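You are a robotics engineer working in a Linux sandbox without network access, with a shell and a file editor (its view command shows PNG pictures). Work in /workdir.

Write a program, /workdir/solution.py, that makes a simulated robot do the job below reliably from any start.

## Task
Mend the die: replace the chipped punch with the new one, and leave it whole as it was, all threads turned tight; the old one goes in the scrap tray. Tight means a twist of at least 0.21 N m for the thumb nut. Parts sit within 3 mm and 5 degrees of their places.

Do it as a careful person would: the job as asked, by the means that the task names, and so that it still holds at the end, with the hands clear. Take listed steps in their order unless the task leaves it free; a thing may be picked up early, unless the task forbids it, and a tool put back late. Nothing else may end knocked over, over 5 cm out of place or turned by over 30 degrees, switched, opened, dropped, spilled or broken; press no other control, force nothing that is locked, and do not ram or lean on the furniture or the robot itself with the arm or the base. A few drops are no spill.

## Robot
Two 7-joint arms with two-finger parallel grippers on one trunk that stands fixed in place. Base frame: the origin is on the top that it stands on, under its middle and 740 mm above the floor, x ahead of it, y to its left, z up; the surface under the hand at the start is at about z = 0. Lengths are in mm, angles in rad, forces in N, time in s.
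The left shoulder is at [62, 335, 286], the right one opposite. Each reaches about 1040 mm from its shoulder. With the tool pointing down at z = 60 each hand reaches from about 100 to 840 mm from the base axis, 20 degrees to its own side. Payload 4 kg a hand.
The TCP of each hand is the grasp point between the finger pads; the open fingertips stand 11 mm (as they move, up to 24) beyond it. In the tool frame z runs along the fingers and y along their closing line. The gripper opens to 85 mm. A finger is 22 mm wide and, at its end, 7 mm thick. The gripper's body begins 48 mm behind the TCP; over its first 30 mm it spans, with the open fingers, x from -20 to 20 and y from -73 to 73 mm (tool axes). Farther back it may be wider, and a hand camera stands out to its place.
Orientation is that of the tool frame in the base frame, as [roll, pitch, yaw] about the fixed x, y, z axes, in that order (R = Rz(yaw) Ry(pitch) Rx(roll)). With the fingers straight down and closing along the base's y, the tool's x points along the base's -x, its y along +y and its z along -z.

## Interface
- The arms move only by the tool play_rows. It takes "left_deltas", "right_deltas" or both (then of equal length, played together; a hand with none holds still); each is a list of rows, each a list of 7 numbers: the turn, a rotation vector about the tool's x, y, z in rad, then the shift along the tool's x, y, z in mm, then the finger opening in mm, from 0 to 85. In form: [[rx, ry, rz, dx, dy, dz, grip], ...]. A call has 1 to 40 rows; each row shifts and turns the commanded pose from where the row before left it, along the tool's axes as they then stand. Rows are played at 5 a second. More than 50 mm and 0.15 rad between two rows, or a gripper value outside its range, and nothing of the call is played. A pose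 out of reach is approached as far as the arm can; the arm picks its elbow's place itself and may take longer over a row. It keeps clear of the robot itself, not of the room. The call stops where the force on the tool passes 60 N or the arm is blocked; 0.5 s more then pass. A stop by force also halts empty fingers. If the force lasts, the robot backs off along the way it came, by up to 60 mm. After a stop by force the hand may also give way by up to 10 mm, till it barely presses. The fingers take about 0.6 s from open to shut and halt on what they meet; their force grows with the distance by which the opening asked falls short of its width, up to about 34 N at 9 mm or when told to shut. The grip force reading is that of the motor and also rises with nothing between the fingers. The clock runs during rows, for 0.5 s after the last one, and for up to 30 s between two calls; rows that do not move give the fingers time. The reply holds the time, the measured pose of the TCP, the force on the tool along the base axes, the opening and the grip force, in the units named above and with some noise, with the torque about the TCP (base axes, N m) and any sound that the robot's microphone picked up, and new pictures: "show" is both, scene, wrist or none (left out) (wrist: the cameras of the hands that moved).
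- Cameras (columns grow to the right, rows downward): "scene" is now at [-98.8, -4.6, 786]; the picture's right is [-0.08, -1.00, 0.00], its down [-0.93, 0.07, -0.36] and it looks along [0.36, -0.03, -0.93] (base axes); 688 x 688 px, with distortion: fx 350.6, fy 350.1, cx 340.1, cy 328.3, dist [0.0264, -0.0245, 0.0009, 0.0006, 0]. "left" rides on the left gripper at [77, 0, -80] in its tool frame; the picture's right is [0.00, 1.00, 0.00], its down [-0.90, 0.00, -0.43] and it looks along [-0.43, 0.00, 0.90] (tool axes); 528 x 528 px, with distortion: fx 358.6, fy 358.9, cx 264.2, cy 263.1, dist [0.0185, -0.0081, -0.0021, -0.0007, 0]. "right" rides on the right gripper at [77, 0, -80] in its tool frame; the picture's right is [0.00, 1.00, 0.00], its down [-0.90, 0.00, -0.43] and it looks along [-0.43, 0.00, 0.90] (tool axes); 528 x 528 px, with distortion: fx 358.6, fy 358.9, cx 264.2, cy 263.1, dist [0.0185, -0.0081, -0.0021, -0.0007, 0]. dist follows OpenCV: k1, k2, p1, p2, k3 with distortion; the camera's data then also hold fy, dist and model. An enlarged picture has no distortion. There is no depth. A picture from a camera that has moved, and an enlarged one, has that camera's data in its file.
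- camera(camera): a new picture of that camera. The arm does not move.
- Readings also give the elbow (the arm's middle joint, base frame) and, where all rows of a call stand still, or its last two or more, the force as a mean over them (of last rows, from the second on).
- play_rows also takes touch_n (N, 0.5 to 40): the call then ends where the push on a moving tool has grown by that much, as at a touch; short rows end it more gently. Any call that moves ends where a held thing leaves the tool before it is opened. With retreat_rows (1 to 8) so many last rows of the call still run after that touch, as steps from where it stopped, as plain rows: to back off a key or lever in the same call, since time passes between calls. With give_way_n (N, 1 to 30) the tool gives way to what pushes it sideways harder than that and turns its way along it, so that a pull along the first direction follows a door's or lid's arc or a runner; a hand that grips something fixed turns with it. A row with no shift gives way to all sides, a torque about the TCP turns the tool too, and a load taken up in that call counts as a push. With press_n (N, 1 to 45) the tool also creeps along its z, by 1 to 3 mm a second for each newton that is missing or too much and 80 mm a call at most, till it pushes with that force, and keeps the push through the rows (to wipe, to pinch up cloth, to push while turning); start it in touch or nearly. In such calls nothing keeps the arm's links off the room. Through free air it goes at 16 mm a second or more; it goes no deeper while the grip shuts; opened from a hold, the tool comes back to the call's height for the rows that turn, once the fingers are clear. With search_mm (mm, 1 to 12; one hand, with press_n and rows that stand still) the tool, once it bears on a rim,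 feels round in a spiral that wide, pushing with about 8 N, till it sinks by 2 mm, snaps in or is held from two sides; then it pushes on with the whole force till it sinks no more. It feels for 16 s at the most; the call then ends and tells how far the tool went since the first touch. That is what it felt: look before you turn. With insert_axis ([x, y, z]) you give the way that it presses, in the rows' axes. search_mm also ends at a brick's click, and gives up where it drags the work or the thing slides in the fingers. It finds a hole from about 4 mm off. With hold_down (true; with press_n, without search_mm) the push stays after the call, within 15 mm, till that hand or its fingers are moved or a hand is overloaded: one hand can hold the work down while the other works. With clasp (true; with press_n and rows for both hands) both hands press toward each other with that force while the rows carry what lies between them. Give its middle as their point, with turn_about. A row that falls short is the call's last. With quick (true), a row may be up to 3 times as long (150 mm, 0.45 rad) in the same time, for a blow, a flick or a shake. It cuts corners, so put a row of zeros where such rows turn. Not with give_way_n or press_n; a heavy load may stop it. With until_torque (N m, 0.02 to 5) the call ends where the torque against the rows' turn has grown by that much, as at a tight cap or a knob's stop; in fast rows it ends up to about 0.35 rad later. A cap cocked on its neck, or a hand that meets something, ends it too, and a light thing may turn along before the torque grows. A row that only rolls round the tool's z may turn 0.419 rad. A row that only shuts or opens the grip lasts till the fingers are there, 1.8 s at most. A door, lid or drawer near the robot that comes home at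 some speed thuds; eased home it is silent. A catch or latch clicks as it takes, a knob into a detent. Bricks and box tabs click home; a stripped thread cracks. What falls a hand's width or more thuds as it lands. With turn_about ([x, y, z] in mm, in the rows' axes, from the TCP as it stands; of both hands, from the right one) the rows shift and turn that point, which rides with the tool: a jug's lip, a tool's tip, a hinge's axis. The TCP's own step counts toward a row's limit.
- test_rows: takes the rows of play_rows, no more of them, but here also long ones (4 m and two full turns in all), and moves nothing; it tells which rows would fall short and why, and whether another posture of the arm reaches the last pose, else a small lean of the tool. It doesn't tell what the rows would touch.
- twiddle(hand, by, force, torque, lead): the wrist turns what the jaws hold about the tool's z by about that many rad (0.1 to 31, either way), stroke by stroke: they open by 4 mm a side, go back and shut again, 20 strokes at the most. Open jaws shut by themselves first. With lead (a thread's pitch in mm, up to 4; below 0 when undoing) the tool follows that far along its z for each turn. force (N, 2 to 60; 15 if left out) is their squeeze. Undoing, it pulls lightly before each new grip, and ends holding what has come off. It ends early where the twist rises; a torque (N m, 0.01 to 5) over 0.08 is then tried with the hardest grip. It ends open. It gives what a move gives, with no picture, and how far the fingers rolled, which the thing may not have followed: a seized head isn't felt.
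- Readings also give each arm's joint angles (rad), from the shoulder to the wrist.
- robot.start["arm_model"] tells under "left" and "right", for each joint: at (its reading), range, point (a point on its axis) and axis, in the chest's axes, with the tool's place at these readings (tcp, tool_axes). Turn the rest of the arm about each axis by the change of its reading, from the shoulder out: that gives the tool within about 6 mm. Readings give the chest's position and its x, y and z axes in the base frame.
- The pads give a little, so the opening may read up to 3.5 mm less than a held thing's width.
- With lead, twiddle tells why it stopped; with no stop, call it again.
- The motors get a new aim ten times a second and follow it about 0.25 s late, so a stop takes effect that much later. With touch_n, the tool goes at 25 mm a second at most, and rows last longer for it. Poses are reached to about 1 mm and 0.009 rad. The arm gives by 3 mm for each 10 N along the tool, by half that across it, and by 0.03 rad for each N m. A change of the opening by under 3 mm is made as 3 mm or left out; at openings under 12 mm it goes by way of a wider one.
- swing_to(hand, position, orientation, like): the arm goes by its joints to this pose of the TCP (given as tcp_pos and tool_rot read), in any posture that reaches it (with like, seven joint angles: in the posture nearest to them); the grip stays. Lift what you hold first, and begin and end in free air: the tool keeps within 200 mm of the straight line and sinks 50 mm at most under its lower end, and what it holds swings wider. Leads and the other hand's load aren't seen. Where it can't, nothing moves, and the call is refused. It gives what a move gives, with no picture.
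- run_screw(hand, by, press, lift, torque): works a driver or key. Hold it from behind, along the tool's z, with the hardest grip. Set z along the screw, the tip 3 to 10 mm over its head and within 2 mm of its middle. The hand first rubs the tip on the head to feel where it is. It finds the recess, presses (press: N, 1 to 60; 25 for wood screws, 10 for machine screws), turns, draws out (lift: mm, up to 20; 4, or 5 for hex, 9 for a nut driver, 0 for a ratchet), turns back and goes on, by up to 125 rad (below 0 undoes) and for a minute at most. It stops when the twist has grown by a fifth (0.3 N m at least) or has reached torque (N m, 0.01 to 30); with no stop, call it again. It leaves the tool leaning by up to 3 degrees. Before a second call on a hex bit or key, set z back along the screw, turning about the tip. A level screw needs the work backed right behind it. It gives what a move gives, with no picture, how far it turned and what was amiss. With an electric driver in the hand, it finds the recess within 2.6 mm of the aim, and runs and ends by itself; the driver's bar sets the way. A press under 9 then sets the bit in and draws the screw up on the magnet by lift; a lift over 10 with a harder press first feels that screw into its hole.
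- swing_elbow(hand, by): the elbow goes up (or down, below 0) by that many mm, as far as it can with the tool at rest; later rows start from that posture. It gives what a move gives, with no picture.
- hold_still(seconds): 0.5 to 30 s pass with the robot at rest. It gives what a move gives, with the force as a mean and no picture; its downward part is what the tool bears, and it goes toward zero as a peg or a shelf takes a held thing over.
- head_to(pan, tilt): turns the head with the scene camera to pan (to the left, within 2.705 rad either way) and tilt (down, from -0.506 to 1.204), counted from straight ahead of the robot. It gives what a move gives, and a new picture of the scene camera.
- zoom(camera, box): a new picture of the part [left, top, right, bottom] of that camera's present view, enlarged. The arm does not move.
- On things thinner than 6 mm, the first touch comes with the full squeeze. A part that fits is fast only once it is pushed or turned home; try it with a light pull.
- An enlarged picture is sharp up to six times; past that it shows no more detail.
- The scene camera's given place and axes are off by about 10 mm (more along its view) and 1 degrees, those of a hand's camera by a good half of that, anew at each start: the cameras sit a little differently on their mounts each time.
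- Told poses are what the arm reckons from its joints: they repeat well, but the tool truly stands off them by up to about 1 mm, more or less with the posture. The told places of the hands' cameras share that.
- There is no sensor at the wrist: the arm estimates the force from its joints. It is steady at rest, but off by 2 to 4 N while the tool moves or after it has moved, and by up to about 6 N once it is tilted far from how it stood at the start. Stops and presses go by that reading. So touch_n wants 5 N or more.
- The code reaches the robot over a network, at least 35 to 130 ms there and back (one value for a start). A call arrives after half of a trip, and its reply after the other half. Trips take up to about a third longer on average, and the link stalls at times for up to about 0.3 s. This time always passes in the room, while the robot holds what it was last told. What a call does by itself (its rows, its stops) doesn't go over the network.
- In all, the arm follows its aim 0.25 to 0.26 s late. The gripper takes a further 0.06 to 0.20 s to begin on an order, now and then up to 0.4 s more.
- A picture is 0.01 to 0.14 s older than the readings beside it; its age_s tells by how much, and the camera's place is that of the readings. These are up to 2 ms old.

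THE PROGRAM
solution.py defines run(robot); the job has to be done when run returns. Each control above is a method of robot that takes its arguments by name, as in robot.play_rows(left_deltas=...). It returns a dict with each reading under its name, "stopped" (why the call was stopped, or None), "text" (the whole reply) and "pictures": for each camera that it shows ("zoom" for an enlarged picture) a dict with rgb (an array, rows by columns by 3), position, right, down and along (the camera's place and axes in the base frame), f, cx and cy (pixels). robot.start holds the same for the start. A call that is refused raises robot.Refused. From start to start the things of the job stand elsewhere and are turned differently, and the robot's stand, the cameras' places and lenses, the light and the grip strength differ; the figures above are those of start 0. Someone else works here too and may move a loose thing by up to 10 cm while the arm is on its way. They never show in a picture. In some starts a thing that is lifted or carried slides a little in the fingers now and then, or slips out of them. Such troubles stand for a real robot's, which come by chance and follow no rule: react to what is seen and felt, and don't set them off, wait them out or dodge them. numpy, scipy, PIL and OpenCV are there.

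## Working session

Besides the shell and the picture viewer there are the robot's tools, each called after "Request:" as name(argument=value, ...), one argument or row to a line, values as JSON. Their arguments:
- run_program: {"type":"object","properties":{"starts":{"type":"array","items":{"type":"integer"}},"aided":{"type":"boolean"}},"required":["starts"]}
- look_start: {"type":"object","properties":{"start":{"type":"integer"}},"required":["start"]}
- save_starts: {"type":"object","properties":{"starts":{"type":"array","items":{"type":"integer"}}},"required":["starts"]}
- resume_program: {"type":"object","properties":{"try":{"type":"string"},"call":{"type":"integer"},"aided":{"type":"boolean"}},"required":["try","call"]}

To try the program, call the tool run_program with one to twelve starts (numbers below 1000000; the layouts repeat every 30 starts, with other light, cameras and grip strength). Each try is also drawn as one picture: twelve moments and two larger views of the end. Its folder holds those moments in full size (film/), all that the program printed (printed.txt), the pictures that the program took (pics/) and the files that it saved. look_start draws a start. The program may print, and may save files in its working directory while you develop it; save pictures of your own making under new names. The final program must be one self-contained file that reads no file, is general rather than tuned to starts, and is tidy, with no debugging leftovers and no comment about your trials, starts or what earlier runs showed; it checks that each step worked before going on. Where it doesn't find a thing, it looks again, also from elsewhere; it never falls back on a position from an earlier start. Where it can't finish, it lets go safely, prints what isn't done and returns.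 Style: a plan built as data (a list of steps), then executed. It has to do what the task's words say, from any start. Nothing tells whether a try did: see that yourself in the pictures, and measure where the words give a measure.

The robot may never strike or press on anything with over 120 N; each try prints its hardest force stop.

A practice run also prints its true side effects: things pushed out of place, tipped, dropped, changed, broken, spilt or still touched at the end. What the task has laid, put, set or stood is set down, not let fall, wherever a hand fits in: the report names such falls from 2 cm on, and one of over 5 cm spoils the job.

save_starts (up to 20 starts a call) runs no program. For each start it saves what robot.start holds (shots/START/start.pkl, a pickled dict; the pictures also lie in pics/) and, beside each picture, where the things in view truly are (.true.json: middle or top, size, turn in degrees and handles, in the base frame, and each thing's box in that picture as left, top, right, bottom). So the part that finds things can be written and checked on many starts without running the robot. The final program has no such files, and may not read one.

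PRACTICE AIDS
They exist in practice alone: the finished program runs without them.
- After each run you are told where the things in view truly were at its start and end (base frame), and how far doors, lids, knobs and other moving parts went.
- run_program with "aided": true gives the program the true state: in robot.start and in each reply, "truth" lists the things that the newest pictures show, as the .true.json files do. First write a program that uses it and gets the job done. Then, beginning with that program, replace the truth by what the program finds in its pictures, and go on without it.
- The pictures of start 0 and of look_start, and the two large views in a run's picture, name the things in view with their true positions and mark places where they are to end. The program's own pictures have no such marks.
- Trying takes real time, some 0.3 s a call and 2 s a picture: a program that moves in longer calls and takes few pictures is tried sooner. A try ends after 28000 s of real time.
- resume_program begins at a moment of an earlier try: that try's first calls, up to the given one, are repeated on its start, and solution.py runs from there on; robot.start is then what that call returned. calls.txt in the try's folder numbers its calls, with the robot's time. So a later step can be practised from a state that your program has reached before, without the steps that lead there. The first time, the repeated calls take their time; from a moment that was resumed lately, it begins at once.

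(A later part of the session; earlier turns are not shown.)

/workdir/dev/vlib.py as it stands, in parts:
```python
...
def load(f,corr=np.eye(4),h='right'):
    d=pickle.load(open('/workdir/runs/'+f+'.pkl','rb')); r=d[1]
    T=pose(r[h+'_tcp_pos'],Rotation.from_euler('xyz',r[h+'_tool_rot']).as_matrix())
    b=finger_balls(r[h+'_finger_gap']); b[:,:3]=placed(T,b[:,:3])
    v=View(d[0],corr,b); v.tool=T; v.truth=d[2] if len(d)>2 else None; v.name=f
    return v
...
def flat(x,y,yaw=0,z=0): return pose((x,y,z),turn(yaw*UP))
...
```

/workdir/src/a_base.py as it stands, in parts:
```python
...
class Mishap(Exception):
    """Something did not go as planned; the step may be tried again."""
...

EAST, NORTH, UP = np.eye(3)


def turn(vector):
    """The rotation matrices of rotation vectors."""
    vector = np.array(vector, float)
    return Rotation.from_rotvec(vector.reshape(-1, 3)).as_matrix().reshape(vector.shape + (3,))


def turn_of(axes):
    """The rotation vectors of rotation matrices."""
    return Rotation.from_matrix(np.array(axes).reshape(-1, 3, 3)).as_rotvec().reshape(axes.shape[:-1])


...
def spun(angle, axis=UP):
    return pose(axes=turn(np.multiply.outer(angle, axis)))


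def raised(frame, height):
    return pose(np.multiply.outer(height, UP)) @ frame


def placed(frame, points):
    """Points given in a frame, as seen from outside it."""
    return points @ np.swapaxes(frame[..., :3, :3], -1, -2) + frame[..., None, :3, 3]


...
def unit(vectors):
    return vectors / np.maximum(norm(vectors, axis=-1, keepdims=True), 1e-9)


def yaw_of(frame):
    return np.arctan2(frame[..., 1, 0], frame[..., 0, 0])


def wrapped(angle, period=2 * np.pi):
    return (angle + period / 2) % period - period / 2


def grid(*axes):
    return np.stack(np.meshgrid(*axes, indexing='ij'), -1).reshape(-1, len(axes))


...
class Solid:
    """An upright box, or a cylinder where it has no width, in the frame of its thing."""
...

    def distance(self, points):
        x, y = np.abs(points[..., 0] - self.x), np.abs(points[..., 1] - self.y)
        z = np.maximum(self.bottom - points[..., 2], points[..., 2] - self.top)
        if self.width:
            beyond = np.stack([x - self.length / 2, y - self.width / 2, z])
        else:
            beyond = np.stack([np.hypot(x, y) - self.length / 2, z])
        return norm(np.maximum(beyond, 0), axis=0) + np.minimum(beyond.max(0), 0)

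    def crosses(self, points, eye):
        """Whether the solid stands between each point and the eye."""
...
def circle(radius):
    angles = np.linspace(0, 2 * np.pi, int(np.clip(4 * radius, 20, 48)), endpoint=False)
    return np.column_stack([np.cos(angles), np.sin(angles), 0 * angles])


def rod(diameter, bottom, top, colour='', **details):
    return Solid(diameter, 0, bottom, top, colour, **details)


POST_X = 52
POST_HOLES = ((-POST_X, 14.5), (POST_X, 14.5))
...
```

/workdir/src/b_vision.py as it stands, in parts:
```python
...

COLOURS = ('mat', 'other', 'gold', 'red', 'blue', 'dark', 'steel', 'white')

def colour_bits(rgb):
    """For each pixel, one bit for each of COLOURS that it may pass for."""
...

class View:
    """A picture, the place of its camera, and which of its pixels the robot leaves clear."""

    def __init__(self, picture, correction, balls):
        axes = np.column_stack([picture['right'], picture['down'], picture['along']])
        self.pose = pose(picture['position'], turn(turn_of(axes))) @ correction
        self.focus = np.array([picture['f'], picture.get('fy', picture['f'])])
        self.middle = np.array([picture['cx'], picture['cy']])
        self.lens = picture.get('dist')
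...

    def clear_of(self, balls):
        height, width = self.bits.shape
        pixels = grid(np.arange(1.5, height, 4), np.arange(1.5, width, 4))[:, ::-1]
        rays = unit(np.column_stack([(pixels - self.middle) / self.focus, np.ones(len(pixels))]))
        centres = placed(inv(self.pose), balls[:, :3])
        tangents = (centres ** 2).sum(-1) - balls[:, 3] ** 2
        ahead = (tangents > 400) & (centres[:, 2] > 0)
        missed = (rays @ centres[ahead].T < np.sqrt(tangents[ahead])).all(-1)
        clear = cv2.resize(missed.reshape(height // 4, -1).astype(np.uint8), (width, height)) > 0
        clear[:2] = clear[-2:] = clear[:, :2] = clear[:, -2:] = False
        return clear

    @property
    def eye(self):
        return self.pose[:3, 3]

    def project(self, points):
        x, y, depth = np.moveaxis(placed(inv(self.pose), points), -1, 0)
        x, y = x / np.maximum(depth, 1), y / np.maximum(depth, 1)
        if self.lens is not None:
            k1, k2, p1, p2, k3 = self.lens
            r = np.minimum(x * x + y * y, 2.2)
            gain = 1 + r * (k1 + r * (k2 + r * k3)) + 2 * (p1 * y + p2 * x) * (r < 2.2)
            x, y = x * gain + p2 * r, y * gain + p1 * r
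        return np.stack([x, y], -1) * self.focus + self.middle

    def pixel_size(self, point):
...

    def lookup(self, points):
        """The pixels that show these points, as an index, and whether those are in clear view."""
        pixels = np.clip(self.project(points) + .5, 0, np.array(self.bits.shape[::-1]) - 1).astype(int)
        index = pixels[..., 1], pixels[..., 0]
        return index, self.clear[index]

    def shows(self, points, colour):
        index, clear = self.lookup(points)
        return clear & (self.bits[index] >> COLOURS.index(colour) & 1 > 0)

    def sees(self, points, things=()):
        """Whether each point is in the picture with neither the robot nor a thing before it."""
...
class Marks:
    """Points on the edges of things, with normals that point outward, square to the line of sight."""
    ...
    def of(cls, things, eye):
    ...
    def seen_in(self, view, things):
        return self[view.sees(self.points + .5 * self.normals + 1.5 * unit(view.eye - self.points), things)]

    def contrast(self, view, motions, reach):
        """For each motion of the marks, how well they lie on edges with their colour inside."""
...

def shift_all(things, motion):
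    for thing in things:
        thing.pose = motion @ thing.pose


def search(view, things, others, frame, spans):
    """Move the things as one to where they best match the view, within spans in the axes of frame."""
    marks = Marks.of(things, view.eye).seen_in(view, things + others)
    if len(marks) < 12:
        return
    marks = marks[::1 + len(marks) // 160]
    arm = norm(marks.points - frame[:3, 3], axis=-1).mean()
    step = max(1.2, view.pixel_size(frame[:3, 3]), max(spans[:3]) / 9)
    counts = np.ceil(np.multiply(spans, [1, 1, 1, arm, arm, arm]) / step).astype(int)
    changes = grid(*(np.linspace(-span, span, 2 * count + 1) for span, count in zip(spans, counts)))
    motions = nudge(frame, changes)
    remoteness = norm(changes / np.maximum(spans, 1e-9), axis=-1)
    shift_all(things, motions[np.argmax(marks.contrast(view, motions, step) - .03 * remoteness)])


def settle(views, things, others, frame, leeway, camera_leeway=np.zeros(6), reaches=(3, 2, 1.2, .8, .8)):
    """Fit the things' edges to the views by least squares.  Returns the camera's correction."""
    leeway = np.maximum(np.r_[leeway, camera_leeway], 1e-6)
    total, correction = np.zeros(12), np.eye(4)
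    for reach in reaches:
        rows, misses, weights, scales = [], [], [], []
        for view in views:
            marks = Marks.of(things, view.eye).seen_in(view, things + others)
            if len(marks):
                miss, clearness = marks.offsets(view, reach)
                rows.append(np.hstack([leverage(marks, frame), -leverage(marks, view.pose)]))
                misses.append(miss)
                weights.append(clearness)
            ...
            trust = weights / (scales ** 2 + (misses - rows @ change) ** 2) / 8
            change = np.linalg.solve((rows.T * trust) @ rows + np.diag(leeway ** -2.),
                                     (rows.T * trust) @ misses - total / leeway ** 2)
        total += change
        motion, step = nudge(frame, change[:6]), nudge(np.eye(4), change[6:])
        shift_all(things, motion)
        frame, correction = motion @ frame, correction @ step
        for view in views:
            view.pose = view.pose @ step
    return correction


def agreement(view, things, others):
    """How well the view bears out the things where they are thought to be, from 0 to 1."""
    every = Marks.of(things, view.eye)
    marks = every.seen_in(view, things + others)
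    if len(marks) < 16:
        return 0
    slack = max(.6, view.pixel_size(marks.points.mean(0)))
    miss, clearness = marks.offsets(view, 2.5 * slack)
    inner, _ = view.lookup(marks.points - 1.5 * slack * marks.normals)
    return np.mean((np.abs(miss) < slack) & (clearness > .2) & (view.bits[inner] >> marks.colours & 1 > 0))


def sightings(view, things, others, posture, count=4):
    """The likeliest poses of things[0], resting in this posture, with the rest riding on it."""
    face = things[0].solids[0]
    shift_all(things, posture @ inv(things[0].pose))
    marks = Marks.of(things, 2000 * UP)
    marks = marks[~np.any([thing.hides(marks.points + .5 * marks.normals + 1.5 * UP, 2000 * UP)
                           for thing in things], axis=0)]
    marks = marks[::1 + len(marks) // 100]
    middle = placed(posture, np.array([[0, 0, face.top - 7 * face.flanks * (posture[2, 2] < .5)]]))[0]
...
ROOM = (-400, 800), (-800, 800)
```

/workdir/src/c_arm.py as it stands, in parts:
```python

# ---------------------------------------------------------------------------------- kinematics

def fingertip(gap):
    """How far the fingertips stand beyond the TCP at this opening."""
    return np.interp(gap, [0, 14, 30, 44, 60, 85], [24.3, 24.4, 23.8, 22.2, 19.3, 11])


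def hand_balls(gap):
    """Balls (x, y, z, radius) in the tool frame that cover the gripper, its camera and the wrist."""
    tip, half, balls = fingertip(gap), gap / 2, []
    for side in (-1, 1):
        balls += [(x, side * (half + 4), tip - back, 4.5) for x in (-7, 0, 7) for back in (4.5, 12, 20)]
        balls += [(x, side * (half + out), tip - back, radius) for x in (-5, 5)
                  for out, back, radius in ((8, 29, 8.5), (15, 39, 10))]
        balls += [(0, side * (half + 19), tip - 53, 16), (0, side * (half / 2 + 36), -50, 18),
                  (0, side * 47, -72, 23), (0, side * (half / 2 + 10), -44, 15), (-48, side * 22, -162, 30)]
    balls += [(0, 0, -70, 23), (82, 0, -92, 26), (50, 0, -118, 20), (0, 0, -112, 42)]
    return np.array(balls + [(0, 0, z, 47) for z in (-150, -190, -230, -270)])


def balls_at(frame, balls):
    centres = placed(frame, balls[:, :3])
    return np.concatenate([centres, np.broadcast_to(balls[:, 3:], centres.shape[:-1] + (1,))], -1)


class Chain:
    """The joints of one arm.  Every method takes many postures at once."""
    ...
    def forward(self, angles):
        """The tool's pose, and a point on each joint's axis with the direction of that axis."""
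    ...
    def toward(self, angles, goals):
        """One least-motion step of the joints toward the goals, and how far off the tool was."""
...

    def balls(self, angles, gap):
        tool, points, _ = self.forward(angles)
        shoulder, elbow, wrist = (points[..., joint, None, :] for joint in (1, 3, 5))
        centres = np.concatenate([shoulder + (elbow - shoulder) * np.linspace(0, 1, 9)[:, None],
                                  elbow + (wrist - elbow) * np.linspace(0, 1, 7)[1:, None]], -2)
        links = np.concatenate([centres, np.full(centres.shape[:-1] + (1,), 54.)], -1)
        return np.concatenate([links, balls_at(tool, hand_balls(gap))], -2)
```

View /workdir/m.png

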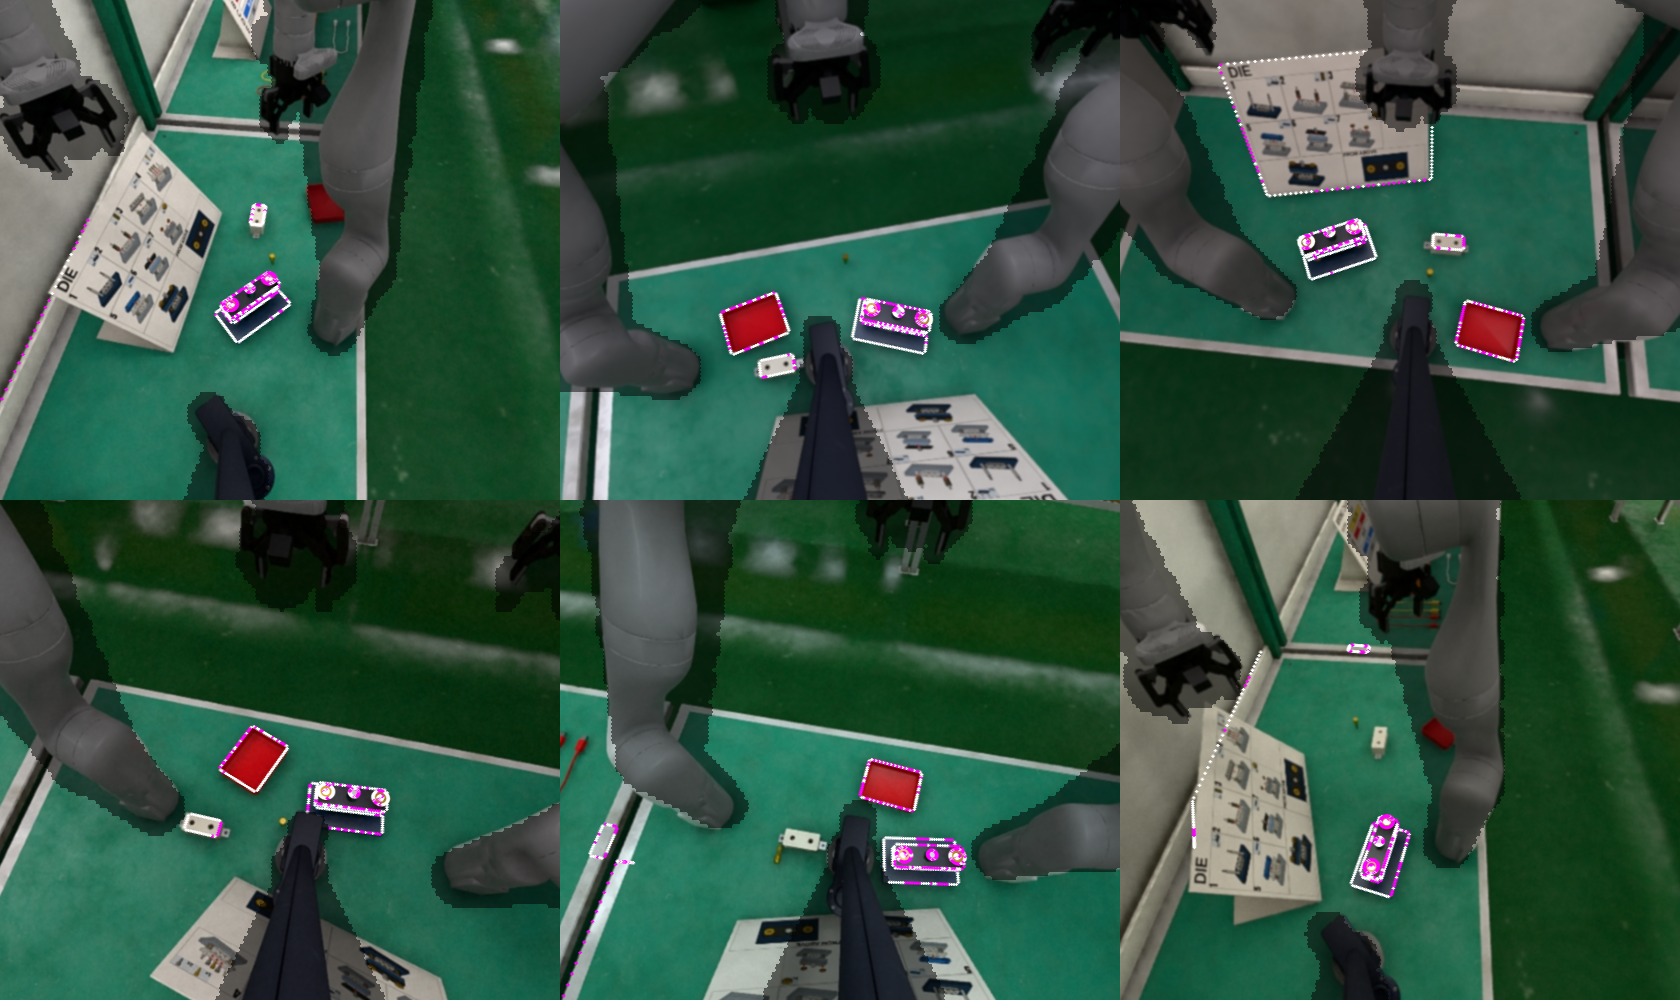

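```bash
cd /workdir && python3 - <<'EOF'
s=open('src/a_base.py').read()
a=s.index("def yaw_of(frame):"); b=s.index("def wrapped(")
s=s[:a]+'''def bearing(vectors):
    return np.arctan2(vectors[..., 1], vectors[..., 0])


def heading(frame):
    """The bearing of a frame's y axis: a tool's closing line, or the way across a plate."""
    return bearing(frame[..., :3, 1])


'''+s[b:]
s=s.replace("""EAST, NORTH, UP = np.eye(3)
""","""EAST, NORTH, UP = np.eye(3)
DOWNWARD = np.column_stack([NORTH, EAST, -UP])      # a tool that points down, at heading 0
""")
s=s.replace("""def raised(frame, height):""","""def pointing(headings, lean=0.):
    \"\"\"The axes of a tool that points down but for a lean about its closing line.\"\"\"
    return turn(np.multiply.outer(headings, UP)) @ DOWNWARD @ turn(np.multiply.outer(lean, NORTH))


def raised(frame, height):""")
a=s.index("POST_X = 52")
s=s[:a]+'''POST_X, PITCH, THREAD = 52, 1.25, 7.5       # the posts' places; their thread's pitch and length
POST_HOLES = ((-POST_X, 14.5), (POST_X, 14.5))
DIE = (Solid(160, 96, 0, 20, 'dark', bevel=.4), Solid(126, 40, 20, 60),
       Solid(136, 44, 60, 70, 'steel', holes=((0, 11.2),)),
       *(rod(14, 70, 84, 'steel', x=x, bevel=.9) for x in (-22, 22)),
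       *(rod(13, 70, 93, x=x) for x in (-POST_X, POST_X)),
       *(rod(8, 93, 115, 'steel', x=x, bevel=.9) for x in (-POST_X, POST_X)))
BACKING_PLATE = (Solid(136, 44, 0, 18, 'blue', holes=POST_HOLES),)
SHANK_PLATE = (Solid(136, 44, 0, 10, 'dark', holes=POST_HOLES), rod(18, 10, 36.7, 'steel', bevel=.4))
NUT = (rod(30, 0, 15, 'gold', bevel=.8, holes=((0, 8.7),)),)
NEW_PUNCH = (rod(14, 30, 44, 'gold', bevel=.9, flanks=True), rod(9, 6, 30, flanks=True), rod(5, 0, 6, flanks=True))
OLD_PUNCH = (rod(14, 30, 44, 'red', flanks=True), rod(9, 6, 30, flanks=True), rod(5, 0, 6))
TRAY_FLOOR = 4
TRAY = (Solid(130, 100, 25.9, 26, 'red'), Solid(130, 100, 0, TRAY_FLOOR),
        *(Solid(130, 5, 0, 26, y=y) for y in (-47.5, 47.5)), *(Solid(5, 100, 0, 26, x=x) for x in (-62.5, 62.5)))
RACK = (Solid(70, 34, 0, 44, 'white'), Solid(104, 16, 0, 3))
LEAFLET = (Solid(420, 297, -4, 0, 'white'), Solid(420, 230, -50, 0, y=-33))
MAST = (rod(94, 0, 46), rod(50, 46, 88), Solid(177, 46, 86, 118, x=-6.5), rod(72, 86, 118, x=-68))
POLE, POLE_FOOT = (rod(38, 0, 720),), pose((5, 0, 102), turn(-.248 * NORTH))
COLUMN = (rod(96, 0, 230), rod(136, 230, 345))

UPRIGHT = np.eye(4)
LEAFLET_STANDING = pose((0, 0, 132.5), turn(1.1 * EAST))
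PUNCH_LYING = pose((0, 0, 2.5), turn(1.44 * NORTH))
NUT_ON_RIM = pose((0, 0, 14.7), turn(np.pi / 2 * NORTH))


class Thing:
    """Solids with a pose.  A thing may ride on a carrier: the die, the tray or an arm."""

    def __init__(self, name, solids, where=None, postures=(UPRIGHT,), doubt=0):
        self.name, self.solids, self.body = name, solids, solids[0]
        self.postures = postures        # the ways in which it can rest on a level top
        self.doubt = doubt              # how far it may be from where it is thought to be
        self.carrier, self.local = None, where
        self.extent = max(norm([abs(s.x) + s.length / 2, abs(s.y) + (s.width or s.length) / 2,
                                max(s.top, -s.bottom)]) for s in solids)

    @property
    def known(self):
        return self.local is not None and (self.carrier is None or self.carrier.known)

    @property
    def pose(self):
        return self.local if self.carrier is None else self.carrier.pose @ self.local

    @pose.setter
    def pose(self, where):
        self.local = where if self.carrier is None else inv(self.carrier.pose) @ where

    @property
    def centre(self):
        """The middle of its first solid, by which it is gripped."""
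        return placed(self.pose, np.array([[0, 0, (self.body.top + self.body.bottom) / 2]]))[0]

    @property
    def upright(self):
        return self.pose[2, 2] > .7

    @property
    def breadth(self):
        return self.body.width or self.body.length

    def hand_over(self, carrier):
        where, self.carrier = self.pose, carrier
        self.pose = where

    def distance(self, points, within=100):
        local = placed(inv(self.pose), points)
        near = (local ** 2).sum(-1) < (self.extent + within) ** 2
        result, local = np.full(near.shape, float(within)), local[near]
        result[near] = np.min([solid.distance(local) for solid in self.solids if solid.thick], axis=0)
        return result

    def hides(self, points, eye):
        back = inv(self.pose)
        points, eye = placed(back, points), placed(back, eye[None])[0]
        return np.any([solid.crosses(points, eye) for solid in self.solids if solid.thick], axis=0)


class Part(Thing):
    """A thing that the hands move.  Its seat is its place in the frame of the die."""

    def __init__(self, name, solids, seat, postures=(UPRIGHT,)):
        super().__init__(name, solids, postures=postures)
        self.seat = pose(seat)
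        self.opening = self.breadth + 13

    def grasps(self, lean, headings=None):
        """The poses of a tool that grips it with this lean, with the fingertips just above its foot."""
        if self.body.width:
            headings = heading(self.pose) + np.array([0, np.pi])
        elif not self.upright:
            headings = bearing(self.pose[:3, 2]) + np.array([-np.pi / 2, np.pi / 2])
        elif headings is None:
            headings = np.arange(24) * np.pi / 12
        height = self.body.top - self.body.bottom if self.upright else self.breadth
        depth, sine = height / 2 - (2.1 if self.body.width else 1.6), np.sin(lean)
        depth = min(depth, (depth - (11 - 10 * abs(sine)) * abs(sine)) / np.cos(lean))
        return pose(self.centre, pointing(headings, lean)) @ pose((10 * sine, 0, depth - fingertip(self.breadth)))

    def balls(self):
        """Balls in its own frame that roughly fill it."""
        if self.body.width:
            return np.array([(x, y, 9, 11) for x in np.linspace(-60, 60, 7) for y in (-13, 13)])
        if self.body.flanks:
            return np.array([(0, 0, z, 6) for z in (6, 17, 28, 38)])
        return np.column_stack([8 * circle(0)[::4] + 7.5 * UP, np.full(5, 7.5)])


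def fingertip(gap):
    """How far the fingertips stand beyond the TCP at this opening."""
    return np.interp(gap, [0, 14, 30, 44, 60, 85], [24.3, 24.4, 23.8, 22.2, 19.3, 11])
'''
s=s.replace('''    def distance(self, points):
        x, y = np.abs''','''    @property
    def thick(self):
        """Whether it is more than an outline."""
        return self.top - self.bottom > 1

    def distance(self, points):
        x, y = np.abs''')
open('src/a_base.py','w').write(s)

s=open('src/b_vision.py').read()
a=s.index("class View:"); b=s.index("    def clear_of(self")
s=s[:a]+'''def camera_pose(picture):
    axes = np.column_stack([picture['right'], picture['down'], picture['along']])
    return pose(picture['position'], turn(turn_of(axes)))


class Camera:
    """One of the robot's cameras, with what is known of the error in its told place."""

    def __init__(self, link, name, doubt):
        picture = link.readings['pictures'][name]
        self.link, self.name, self.doubt = link, name, doubt
        self.focus, self.middle, self.size = picture['f'], np.array([picture['cx'], picture['cy']]), len(picture['rgb'])
        self.correction, self.calibrated = np.eye(4), False

    def box(self, frame, point, radius):
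        """The part of the picture that shows a ball round this point to the camera at frame."""
        x, y, depth = placed(inv(frame @ self.correction), point[None])[0]
        half = np.clip(radius * self.focus / max(depth, 1), self.size / 12, self.size / 2)
        middle = np.clip(self.middle + self.focus * np.array([x, y]) / max(depth, 1), half, self.size - half)
        corner = (middle - half).astype(int)
        return [*corner.tolist(), *(corner + int(2 * half)).tolist()]

    def view(self, balls, box=None):
        reply = self.link.call('zoom', camera=self.name, box=box or [0, 0, self.size, self.size])
        return View(reply['pictures']['zoom'], self.correction, balls, self.doubt)


class View:
    """An undistorted picture, the place of its camera, and which of its pixels the robot leaves clear."""

    def __init__(self, picture, correction, balls, doubt):
        self.told, self.doubt = camera_pose(picture), doubt
        self.pose = self.told @ correction
        self.focus, self.middle = picture['f'], np.array([picture['cx'], picture['cy']])
        self.rgb = cv2.GaussianBlur(picture['rgb'].astype(np.float32), (0, 0), .8)
        self.bits = colour_bits(self.rgb)
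        self.clear = self.clear_of(balls)

'''+s[b:]
a=s.index("    def project(self"); b=s.index("    def lookup(self")
s=s[:a]+'''    def project(self, points):
        local = placed(inv(self.pose), points)
        return local[..., :2] * (self.focus / np.maximum(local[..., 2:], 1)) + self.middle

    def pixel_size(self, point):
        return max((point - self.eye) @ self.pose[:3, 2], 20) / self.focus

'''+s[b:]
s=s.replace("missed.reshape(height // 4, -1)","missed.reshape(len(np.arange(1.5, height, 4)), -1)")
a=s.index("def shift_all("); b=s.index("def search(")
s=s[:a]+s[b:]
s=s.replace('''"""Move the things as one to where they best match the view, within spans in the axes of frame."""''','''"""Move things[0], with the rest riding on it, to its best match within spans in the axes of frame."""''')
s=s.replace("    shift_all(things, motions[np.argmax(marks.contrast(view, motions, step) - .03 * remoteness)])","    things[0].pose = motions[np.argmax(marks.contrast(view, motions, step) - .03 * remoteness)] @ things[0].pose")
s=s.replace("        shift_all(things, motion)\n        frame, correction = motion @ frame, correction @ step\n","        things[0].pose, frame = motion @ things[0].pose, motion @ frame\n")
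s=s.replace('''"""Fit the things' edges to the views by least squares.  Returns the camera's correction."""''','''"""Fit the pose of things[0], and with camera_leeway that of the views, to the edges in the views."""''')
s=s.replace("    total, correction = np.zeros(12), np.eye(4)\n","    total = np.zeros(12)\n").replace("            view.pose = view.pose @ step\n    return correction\n","            view.pose = view.pose @ step\n")
s=s.replace("""    every = Marks.of(things, view.eye)
    marks = every.seen_in(view, things + others)
    if len(marks) < 16:""","""    marks = Marks.of(things, view.eye).seen_in(view, things + others)
    if len(marks) < 16:""")
a=s.index("def sightings(")
s=s[:a]+'''def exposure(view, thing, others):
    """The share of a thing's main outline that the view has a free sight of."""
    outline = Marks.of([Thing(thing.name, thing.solids[:1], thing.pose)], view.eye)
    outline = outline[outline.colours == COLOURS.index(thing.body.colour)]
    return len(outline.seen_in(view, others)) / len(outline)


def sightings(view, things, others, posture, top, count=4):
    """The likeliest poses of things[0] in this posture, anywhere on the bench's top."""
    thing, above = things[0], 2000 * UP
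    thing.pose = posture
    marks = Marks.of(things, above)
    marks = marks[~np.any([each.hides(marks.points + .5 * marks.normals + 1.5 * UP, above) for each in things], 0)]
    marks = marks[::1 + len(marks) // 100]
    middle = thing.centre + thing.upright * (thing.body.top - thing.body.bottom) / 2 * UP
    step = np.clip(thing.breadth / 12, 2, 14)
    cells = grid(*(np.arange(low, high, step) for low, high in ROOM), middle[2:])
    cells = cells[~view.shows(cells, 'mat')]
    cells = cells[view.lookup(cells)[1] | (thing.breadth > 40)]
    ring = cells[:, None] + .33 * thing.breadth * circle(0)[::2]
    cells = cells[view.shows(ring, thing.body.colour).mean(-1) > .35]
    cells = cells[view.sees(cells, others) | ~view.lookup(cells)[1]]
    reach = norm(marks.points[:, :2] - middle[:2], axis=-1).max()
    period = 2 * np.pi if not thing.upright else np.pi if thing.body.width else 1e-9
    motions = (pose(cells)[:, None] @ spun(np.arange(0, period, 1.5 * step / reach)) @ pose(-middle)).reshape(-1, 4, 4)
    foot = marks.points[marks.points[:, 2] < marks.points[:, 2].min() + 15]
    motions = motions[(top.distance(placed(motions, foot[::1 + len(foot) // 6])) < -15).mean(-1) > .6]
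    if not len(motions):
        return []
    motions = motions[np.argsort(-marks[::5].contrast(view, motions, step))[:4000]]
    scores, places, found = marks.contrast(view, motions, step), placed(motions, middle[None])[:, 0], []
    while len(found) < count and scores.max() > .25:
        found.append(motions[scores.argmax()] @ posture)
        scores[norm(places - places[scores.argmax()], axis=-1) < min(thing.breadth / 2, 60)] = 0
    return found
'''
s=s.replace("COLOURS = (","ROOM = (-400, 800), (-800, 800)         # the ranges of x and y in which things are looked for\nCOLOURS = (")
open('src/b_vision.py','w').write(s)
EOF
cat > src/c_bench.py <<'EOF'


# --------------------------------------------------------------------------------------- bench

CELL = 5
FLOOR_PLAN = grid(*(np.arange(low, high, CELL) for low, high in ROOM), [0.]).reshape(
    (ROOM[0][1] - ROOM[0][0]) // CELL, -1, 3)
MATCH = .45         # the least agreement at which a thing counts as seen


class Bench:
    """What is known of the bench and of the things on it."""

    def __init__(self, columns):
        self.die, self.tray, self.rack = Thing('die', DIE), Thing('scrap tray', TRAY), Thing('rack', RACK)
        self.leaflet = Thing('leaflet', LEAFLET, postures=(LEAFLET_STANDING,))
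        self.nuts = [Part(name, NUT, (x, 0, 98), (UPRIGHT, NUT_ON_RIM))
                     for name, x in (('first nut', -POST_X), ('second nut', POST_X))]
        self.plates = [Part('shank plate', SHANK_PLATE, (0, 0, 88)), Part('backing plate', BACKING_PLATE, (0, 0, 70))]
        self.old_punch, self.new_punch = (Part(name, solids, (0, 0, 40), (UPRIGHT, PUNCH_LYING))
                                          for name, solids in (('chipped punch', OLD_PUNCH), ('new punch', NEW_PUNCH)))
        for part in self.nuts + self.plates + [self.old_punch]:
            part.carrier, part.local = self.die, part.seat
        self.things = [self.die, self.leaflet, self.tray, self.rack,
                       *self.nuts, *self.plates, self.old_punch, self.new_punch]
        self.fixtures = [Thing('mast', MAST, np.eye(4), doubt=3), Thing('pole', POLE, POLE_FOOT, doubt=5),
                         *(Thing('column', COLUMN, pose(foot), doubt=3) for foot in columns)]
        self.top, self.walls = None, []
        self.free = np.zeros(FLOOR_PLAN.shape[:2], bool)

    def __getitem__(self, name):
        return next(thing for thing in self.things if thing.name == name)

    def besides(self, *things):
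        """Every known thing but these."""
        return [thing for thing in self.things + self.fixtures if thing.known and thing not in things]

    def group(self, thing):
        """A thing and the parts by which it is also recognised."""
        return [thing] + [part for part in self.nuts + self.plates if part.carrier is thing]

    def trace(self, view):
        """Find the outline of the mat on which the robot stands, and the walls along it."""
        colours, green = view.rgb[view.lookup(FLOOR_PLAN)[0]] + 1, view.shows(FLOOR_PLAN, 'mat')
        near = green & (np.abs(norm(FLOOR_PLAN, axis=-1) - 100) < 25) & (FLOOR_PLAN[..., 0] > 0)
        if not near.any():
            raise Mishap('the mat is not to be seen')
        usual = np.median(colours[near], axis=0)
        alike = green & (norm(unit(colours) - unit(usual), axis=-1) < .16) & (colours[..., 1] > .5 * usual[1])
        _, labels = cv2.connectedComponents(cv2.morphologyEx(alike.astype(np.uint8), cv2.MORPH_OPEN, np.ones((3, 3))))
        mat = np.isin(labels, labels[near]) & (labels > 0)
        middle, (length, width), angle = cv2.minAreaRect(FLOOR_PLAN[mat][:, :2].astype(np.float32))
        self.top = Thing('mat', (Solid(length, width, -400, 400),), pose((*middle, 0)) @ spun(np.radians(angle)))
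        self.walls = []
        for quarter, (along, out) in enumerate([(width, length), (length, width)] * 2):
            edge = self.top.pose @ spun(quarter * np.pi / 2) @ pose((out / 2 + 25, 0, 0))
            points = placed(edge, grid([0], np.linspace(-along, along, 30) / 2, [60, 120, 180, 240]))
            if view.shows(points, 'white').sum() > max(10, .75 * view.sees(points).sum()):
                self.walls.append(Thing('wall', (Solid(600, 3000, -500, 2000, x=300),), edge, doubt=15))
        self.free[:] = False

    def note_free(self, view):
        """Enter in the floor plan where the view shows bare mat and where it shows something else."""
        cells = FLOOR_PLAN.reshape(-1, 3)
        seen = view.sees(cells, self.besides()) & (self.top.distance(cells) < 0)
        self.free.flat[seen] = view.shows(cells[seen], 'mat')

    def match(self, thing, view, span):
        """Fit a thing to the view near where it is thought to be, and tell how well it agrees."""
        group = self.group(thing)
        fixed = [each for each in group if each not in self.plates[:len(group) - 1] or each is thing]
        twist = 0 if thing.upright and not thing.body.width else min(.3, span / thing.extent)
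        search(view, group, self.besides(*group), pose(thing.centre), [span, span, 0, 0, 0, twist])
        settle([view], fixed, self.besides(*fixed), pose(thing.centre), [3, 3, 0, 0, 0, twist])
        return agreement(view, group, self.besides(*group))

    def confirm(self, thing, view):
        """Whether the view shows the thing about where it is thought to be; if so, update its pose."""
        if not thing.known:
            return False
        before = thing.local
        if self.match(thing, view, 6 + max(view.doubt, thing.doubt)) < MATCH:
            thing.local = before
            return False
        thing.doubt = view.doubt
        return True

    def spot(self, thing, view, levels=(0,)):
        """Whether the view shows the thing anywhere; if so, update its pose."""
        before, carrier, best = thing.local, thing.carrier, (MATCH + .05, None)
        former = heading(thing.pose) if thing.known else None
        thing.carrier, thing.local = None, np.eye(4)
        group = self.group(thing)
        for level, posture in itertools.product(levels, thing.postures):
            for thing.pose in sightings(view, group, self.besides(*group), raised(posture, level), self.top):
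                score = self.match(thing, view, 6 + thing.breadth / 20)
                score *= min(1, .4 + exposure(view, thing, self.besides(*group)))
                if score > best[0]:
                    best = score, thing.pose
        if best[1] is None:
            thing.carrier, thing.local = carrier, before
            return False
        thing.pose, thing.doubt = best[1], view.doubt
        if former is not None and thing.upright and abs(wrapped(heading(thing.pose) - former)) > np.pi / 2:
            thing.pose = thing.pose @ spun(np.pi)
        return True

    def refresh(self, view):
        """Update whatever stands on the bench by itself and lies well within the view."""
        for thing in self.things:
            if thing.known and thing.carrier is None and thing is not self.leaflet:
                if exposure(view, thing, self.besides(*self.group(thing))) > .6 and not self.confirm(thing, view):
                    self.spot(thing, view)
        self.note_free(view)

    def room(self, part, poses):
        """For each pose, the width of the bare strip of mat that would be left round the part."""
        spans = CELL * cv2.distanceTransform(cv2.medianBlur(self.free.astype(np.uint8), 3), cv2.DIST_L2, 5)
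        ends = np.linspace(-1, 1, 5) * (part.body.length / 2 - 14) if part.body.width else np.zeros(1)
        points = placed(poses, np.outer(ends, EAST) + 10 * UP)
        cells = np.clip(np.rint((points - FLOOR_PLAN[0, 0])[..., :2] / CELL).astype(int), 0, np.array(spans.shape) - 1)
        others = [thing.distance(points) - thing.doubt for thing in self.besides(part)
                  if isinstance(thing.carrier, (Thing, type(None)))]
        return np.min([spans[cells[..., 0], cells[..., 1]], *others], axis=0).min(-1) - part.breadth / 2

    def spots(self, part):
        """Upright poses on bare mat where the part may be set down, the handiest first."""
        cells = FLOOR_PLAN[::3, ::3][self.free[::3, ::3]]
        poses = (pose(cells)[:, None] @ spun(np.arange(12) * np.pi / 6 + heading(self.top.pose))).reshape(-1, 4, 4)
        room = self.room(part, poses)
        cost = norm(poses[:, :3, 3] - self.die.pose[:3, 3], axis=-1) + 6 * np.maximum(30 - room, 0)
        return poses[np.argsort(np.where(room > 12, cost, np.inf), kind='stable')[:np.sum(room > 12)]]
EOF
git mv -k x y 2>/dev/null; mv src/c_arm.py src/d_arm.py; python3 - <<'EOF'
s=open('/workdir/src/d_arm.py').read()
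a=s.index("def fingertip(gap)"); b=s.index("def hand_balls")
s=s[:a]+s[b:]
s=s.replace("# ---------------------------------------------------------------------------------- kinematics","# ---------------------------------------------------------------------------------------- arms")
a=s.index("    def balls(self, angles, gap):")
s=s[:a]+'''    def balls(self, angles, carried):
        """Balls that cover the arm's links and what is given in the tool's frame."""
        tool, points, _ = self.forward(angles)
        shoulder, elbow, wrist = (points[..., joint, None, :] for joint in (1, 3, 5))
        centres = np.concatenate([shoulder + (elbow - shoulder) * np.linspace(0, 1, 9)[:, None],
                                  elbow + (wrist - elbow) * np.linspace(0, 1, 7)[1:, None]], -2)
        links = np.concatenate([centres, np.full(centres.shape[:-1] + (1,), 54.)], -1)
        return np.concatenate([links, balls_at(tool, carried)], -2)

    def strain(self, angles, error):
        """A cost for coming near the joints' ends; it is infinite where a pose is not reached."""
        spare = np.minimum(angles - self.limits[:, 0], self.limits[:, 1] - angles)
        cost = 100 * np.maximum(.25 - spare, 0).sum(-1) + 60 * np.maximum(.8 - angles[..., 3], 0)
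        return np.where((error < .004) & (spare.min(-1) > .03) & (angles[..., 3] > .35), cost, np.inf)


def clearances(balls, obstacles):
    """For each set of balls, its distance from the bench and from each obstacle."""
    centres, radii = balls[..., 3:, :3], balls[..., 3:, 3]
    gaps = [centres[..., 2]] + [thing.distance(centres) - thing.doubt for thing in obstacles]
    return np.stack([(gap - radii).min(-1) for gap in gaps], -1)


def crowding(gaps):
    return (np.clip(25 - gaps, 0, 25) ** 2).sum(-1) / 25


def line(start, end, pace=30, winding=0, bulge=0):
    """The poses that lead from start to end, one for each row; the way may bow to the side."""
    way = end[:3, 3] - start[:3, 3]
    spin = wrapped(heading(end) - heading(start)) + winding
    tilt = turn_of(start[:3, :3].T @ turn(-spin * UP) @ end[:3, :3])
    count = int(max(np.hypot(norm(way), np.pi * bulge) / pace, np.hypot(spin, 1.3 * norm(tilt)) / .135)) + 1
    share = np.arange(1, count + 1)[:, None] / count
    bow = bulge * np.sin(np.pi * share) * unit(np.cross(UP, way))
    return pose(start[:3, 3] + share * way + bow, turn(share * spin * UP) @ start[:3, :3] @ turn(share * tilt))


def routes(start, goal, bulges):
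    """Paths that rise, cross over and come down to the goal, with a halt at each corner."""
    spin = wrapped(heading(goal) - heading(start))
    heights = sorted({max(height, min(start[2, 3], goal[2, 3])) for height in (0, 170, 210, 270, 340, 420)})
    for height, bulge, winding in itertools.product(heights, bulges, (0, -np.copysign(2 * np.pi, spin))):
        out, over = (raised(end, max(height - end[2, 3], 0)) for end in (start, goal))
        yield np.concatenate([line(start, out), [out], line(out, over, 30, winding, bulge), [over], line(over, goal)])


class Link:
    """The robot's controls, and its newest readings."""

    def __init__(self, robot):
        self.robot, self.readings = robot, dict(robot.start)

    def call(self, control, **arguments):
        try:
            reply = getattr(self.robot, control)(**arguments)
        except self.robot.Refused as refusal:
            raise Mishap(f'{control} was refused: {refusal}') from None
        self.readings.update(reply)
        return reply


class Arm:
    """One arm with its gripper and its camera."""
    known = True

    def __init__(self, link, name):
        self.link, self.name = link, name
        self.chain = Chain(link.readings['arm_model'][name], link.readings['chest position'])
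        self.camera = Camera(link, name, doubt=15)
        self.mount = inv(self.pose) @ camera_pose(link.readings['pictures'][name])
        self.grip = self.opening = 85.
        self.load, self.resting = None, False
        self.elbow_up = self.reading('joint angles')

    def reading(self, what):
        return np.array(self.link.readings[f'{self.name}_{what}'], float)

    @property
    def pose(self):
        return pose(self.reading('tcp_pos'), Rotation.from_euler('xyz', self.reading('tool_rot')).as_matrix())

    def carried(self, gap=None):
        """The balls of the hand and of what it holds, in the tool's frame."""
        hand = hand_balls(self.reading('finger_gap') if gap is None else gap)
        return np.vstack([hand, balls_at(self.load.local, self.load.balls())]) if self.load else hand

    def balls(self):
        return self.chain.balls(self.reading('joint angles'), hand_balls(self.reading('finger_gap')))

    def shape(self):
        """The arm as obstacles to the other one."""
        tool, points, _ = self.chain.forward(self.reading('joint angles'))
        things = [Thing('hand', (rod(220, -190, 30), rod(110, -360, -190)), tool, doubt=10)]
        for start, end in (points[[1, 3]], points[[3, 5]]):
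            along = unit(end - start)
            side = unit(np.cross(along, EAST + .1 * NORTH))
            frame = pose(start, np.column_stack([side, np.cross(along, side), along]))
            things.append(Thing('link', (rod(116, 30, norm(end - start) + 50),), frame, doubt=5))
        return things

    # Planning

    def rate(self, goals, carried, obstacles):
        """The cost of standing at each goal with the elbow up; it is infinite where that cannot be."""
        tool, points, axes = self.chain.forward(self.elbow_up)
        wrists = goals[:, :3, 3] - norm(points[5] - tool[:3, 3]) * goals[:, :3, 2] - points[1]
        swing = wrapped(bearing(wrists) - bearing(points[5] - points[1]))
        angles = np.tile(self.elbow_up, (len(goals), 1))
        angles[:, 0] += swing * np.sign(axes[0, 2])
        angles[:, 6] += (heading(goals) - heading(tool) - swing) * np.sign(axes[6, 2])
        for _ in range(12):
            angles, error = self.chain.toward(angles, goals)
        angles[:, 6] = wrapped(angles[:, 6])
        cost = self.chain.strain(angles, error) + 2 * np.abs(angles[:, 6])
        able = np.isfinite(cost)
        gaps = clearances(self.chain.balls(angles[able], carried), obstacles)
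        cost[able] += np.where(gaps.min(-1) > 0, crowding(gaps), np.inf)
        return cost

    def foresee(self, paths, carried, obstacles):
        """The cost of each row of each path, by following the paths as the arm would."""
        angles = np.tile(self.reading('joint angles'), (len(paths), 1))
        allowed = np.minimum(clearances(self.chain.balls(angles[0], carried), obstacles) - 1.5, 0)
        postures, errors = [angles], []
        for row in range(max(map(len, paths))):
            goals = np.array([path[min(row, len(path) - 1)] for path in paths])
            angles, error = self.chain.toward(self.chain.toward(angles, goals)[0], goals)
            postures.append(angles)
            errors.append(error / 3)
        postures, costs = np.stack(postures, 1), []
        for path, angles, error in zip(paths, postures, np.transpose(errors)):
            before, angles = angles[:len(path)], angles[1:len(path) + 1]
            cost = 1 + self.chain.strain(angles, error[:len(path)]) / 20
            count = np.argmax(np.append(np.isinf(cost), True))
            halves = np.stack([(before + angles) / 2, angles])[:, :count]
            gaps = clearances(self.chain.balls(halves, carried), obstacles).min(0)
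            cost[:count] += np.where((gaps > allowed).all(-1), crowding(gaps) / 3, np.inf)
            costs.append(cost)
        return costs

    def rows(self, path):
        """The rows that lead along the path; what rounding takes from one is made up in the next."""
        rows, reached = [], self.pose
        for goal in path:
            step = inv(reached) @ goal
            twist, shift = np.round(turn_of(step[:3, :3]), 3), np.round(step[:3, 3], 1)
            reached = reached @ pose(shift, turn(twist))
            rows.append([*twist.tolist(), *shift.tolist(), self.grip])
        return rows

    def accepts(self, path):
        """Whether the robot itself finds that it can follow the path."""
        chosen = np.unique(np.linspace(0, len(path) - 1, 40).round().astype(int))
        reply = self.link.call('test_rows', **{f'{self.name}_deltas': self.rows(path[chosen])})
        return 'fall short' not in reply['text']

    def free_roll(self, way, gap, obstacles):
        """How far the tool can roll about its axis from here, this way round (1 or -1)."""
        path = self.pose @ spun(way * np.arange(1, 66) / 10)
        count = np.argmax(np.append(np.isinf(self.foresee([path], hand_balls(gap), obstacles)[0]), True))
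        while count > 0 and not self.accepts(path[:count]):
            count = max(count - 3, 0)
        return count / 10

    # Moving

    def play(self, rows, **options):
        """Play any number of rows.  Returns why they were stopped, if they were."""
        self.resting = False
        for first in range(0, len(rows), 40):
            reply = self.link.call('play_rows', **{f'{self.name}_deltas': rows[first:first + 40]}, **options)
            if reply['stopped']:
                return reply['stopped']
        return None

    def still(self, count=1):
        return [[0, 0, 0, 0, 0, 0, self.grip]] * count

    def follow(self, path):
        stopped = self.play(self.rows(path) + self.still())
        if stopped:
            raise Mishap(f'the {self.name} arm was stopped: {stopped}')

    def move(self, goal, pace=20):
        self.follow(line(self.pose, goal, pace))

    def align(self, goal):
        """Go to a goal nearby and trim until the arm reports itself there."""
        for _ in range(4):
            self.move(goal)
            off = inv(self.pose) @ goal
            if norm(off[:2, 3]) < .45 and abs(off[2, 3]) < .7 and norm(turn_of(off[:3, :3])) < .008:
                return

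    def feel(self, height, force, pace=2.):
        """Go straight up or down by this height, slowly, unless the tool meets that force first."""
        return self.play(self.rows(line(self.pose, raised(self.pose, height), pace)), touch_n=force)

    def travel(self, goals, obstacles, descent=0):
        """Go through free air to the first goal that can be reached, and that leaves room to descend."""
        for bulges, goal in itertools.product(((0,), (-90, 90, -180, 180, -280, 280)), goals[:5]):
            paths = list(routes(self.pose, goal, bulges))
            costs = np.array([cost.sum() for cost in self.foresee(paths, self.carried(), obstacles)])
            for best in np.argsort(costs)[:min(3, np.isfinite(costs).sum())]:
                if self.accepts(np.concatenate([paths[best], [raised(goal, -descent)]])):
                    self.follow(paths[best])
                    return goal
        raise Mishap(f'the {self.name} arm finds no way there')

    def lift_elbow(self):
        shoulder, elbow, wrist = self.chain.forward(self.reading('joint angles'))[1][[1, 3, 5]]
        if abs((elbow - shoulder) @ unit(np.cross(UP, wrist - shoulder))) > 60:
            self.link.call('swing_elbow', hand=self.name, by=300)

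    def open(self, gap):
        self.grip = self.opening = float(gap)
        self.play(self.still(2))

    def shut(self, part):
        self.grip = 0.
        self.play(self.still(1))
        self.play(self.still(2))
        if not self.grips(part):
            raise Mishap(f'the fingers did not close on the {part.name}')

    def grips(self, part):
        return -5 < self.reading('finger_gap') - part.breadth < 3

    def roll(self, angle, rise=0., pace=.2, rest=1, **options):
        """Roll about the tool's axis while drawing back along it."""
        count = int(abs(angle) / pace) + 1
        marks = np.round(np.linspace(0, -rise, count + 1), 1)
        rows = [[0, 0, angle / count, 0, 0, float(step), self.grip] for step in np.diff(marks).round(1)]
        return self.play(rows + self.still(rest), **options)
'''
open('/workdir/src/d_arm.py','w').write(s)
EOF
df -h /workdir | tail -1; grep -n "test_rows\|fall short" runs/00[67]*/printed.txt | head -8 | cut -c1-420
```

```text
/dev/vda        252G  1.8G   80G   3% /
runs/007_start13/printed.txt:3:TEST a [0, 0, 300] {'stopped': None, 'text': "left hand would fall short: row 18, 19, 20 (row 18: the arm would meet the robot's body; short by 9.0 mm and 0.0 rad; no clear posture reaches the last pose from here; it does with the tool turned by [-0.524, 0.0, 0.0] rad about the base axes)", 'left hand would fall short': "row 18, 19, 20 (row 18: the arm would meet the robot's body; short
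runs/007_start13/printed.txt:5:TEST c [60, -330, 123] {'stopped': None, 'text': 'left hand would fall short: row 14, 15, 16, 17, 18, 19, 20 (row 14: the arm would meet the other arm; short by 8.0 mm and 0.0 rad; no clear posture reaches the last pose from here)', 'left hand would fall short': 'row 14, 15, 16, 17, 18, 19, 20 (row 14: the arm would meet the other arm; short by 8.0 mm and 0.0 rad; no clear posture reach
runs/007_start13/printed.txt:6:TEST d [60, 330, 123] {'stopped': None, 'text': 'left hand would fall short: row 14, 15, 16, 17, 18, 19, 20 (row 14: joint 4 at its end (1 is at the shoulder); short by 8.0 mm and 0.0 rad; no clear posture reaches the last pose from here)', 'left hand would fall short': 'row 14, 15, 16, 17, 18, 19, 20 (row 14: joint 4 at its end (1 is at the shoulder); short by 8.0 mm and 0.0 rad; no cl
runs/007_start13/printed.txt:7:TEST e [400, -500, 123] {'stopped': None, 'text': 'left hand would fall short: row 10, 11, 12, 13, 14, 15, 16, 17, 18, 19, 20 (row 10: the arm would meet the other arm; short by 21.0 mm and 0.0 rad; no clear posture reaches the last pose from here)', 'left hand would fall short': 'row 10, 11, 12, 13, 14, 15, 16, 17, 18, 19, 20 (row 10: the arm would meet the other arm; short by 21.0 mm 
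runs/007_start21/printed.txt:3:TEST a [0, 0, 300] {'stopped': None, 'text': "left hand would fall short: row 18, 19, 20 (row 18: the arm would meet the robot's body; short by 9.0 mm and 0.0 rad; no clear posture reaches the last pose from here; it does with the tool turned by [-0.524, 0.0, 0.0] rad about the base axes)", 'left hand would fall short': "row 18, 19, 20 (row 18: the arm would meet the robot's body; short
runs/007_start21/printed.txt:5:TEST c [60, -330, 123] {'stopped': None, 'text': 'left hand would fall short: row 14, 15, 16, 17, 18, 19, 20 (row 14: the arm would meet the other arm; short by 6.0 mm and 0.0 rad; no clear posture reaches the last pose from here)', 'left hand would fall short': 'row 14, 15, 16, 17, 18, 19, 20 (row 14: the arm would meet the other arm; short by 6.0 mm and 0.0 rad; no clear posture reach
runs/007_start21/printed.txt:6:TEST d [60, 330, 123] {'stopped': None, 'text': 'left hand would fall short: row 14, 15, 16, 17, 18, 19, 20 (row 14: joint 4 at its end (1 is at the shoulder); short by 10.0 mm and 0.0 rad; no clear posture reaches the last pose from here)', 'left hand would fall short': 'row 14, 15, 16, 17, 18, 19, 20 (row 14: joint 4 at its end (1 is at the shoulder); short by 10.0 mm and 0.0 rad; no 
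runs/007_start21/printed.txt:7:TEST e [400, -500, 123] {'stopped': None, 'text': 'left hand would fall short: row 7, 8, 9, 10, 11, 12, 13, 14, 15, 16, 17, 18, 19, 20 (row 7: the arm would meet the other arm; short by 13.0 mm and 0.0 rad; no clear posture reaches the last pose from here)', 'left hand would fall short': 'row 7, 8, 9, 10, 11, 12, 13, 14, 15, 16, 17, 18, 19, 20 (row 7: the arm would meet the other arm; s
```

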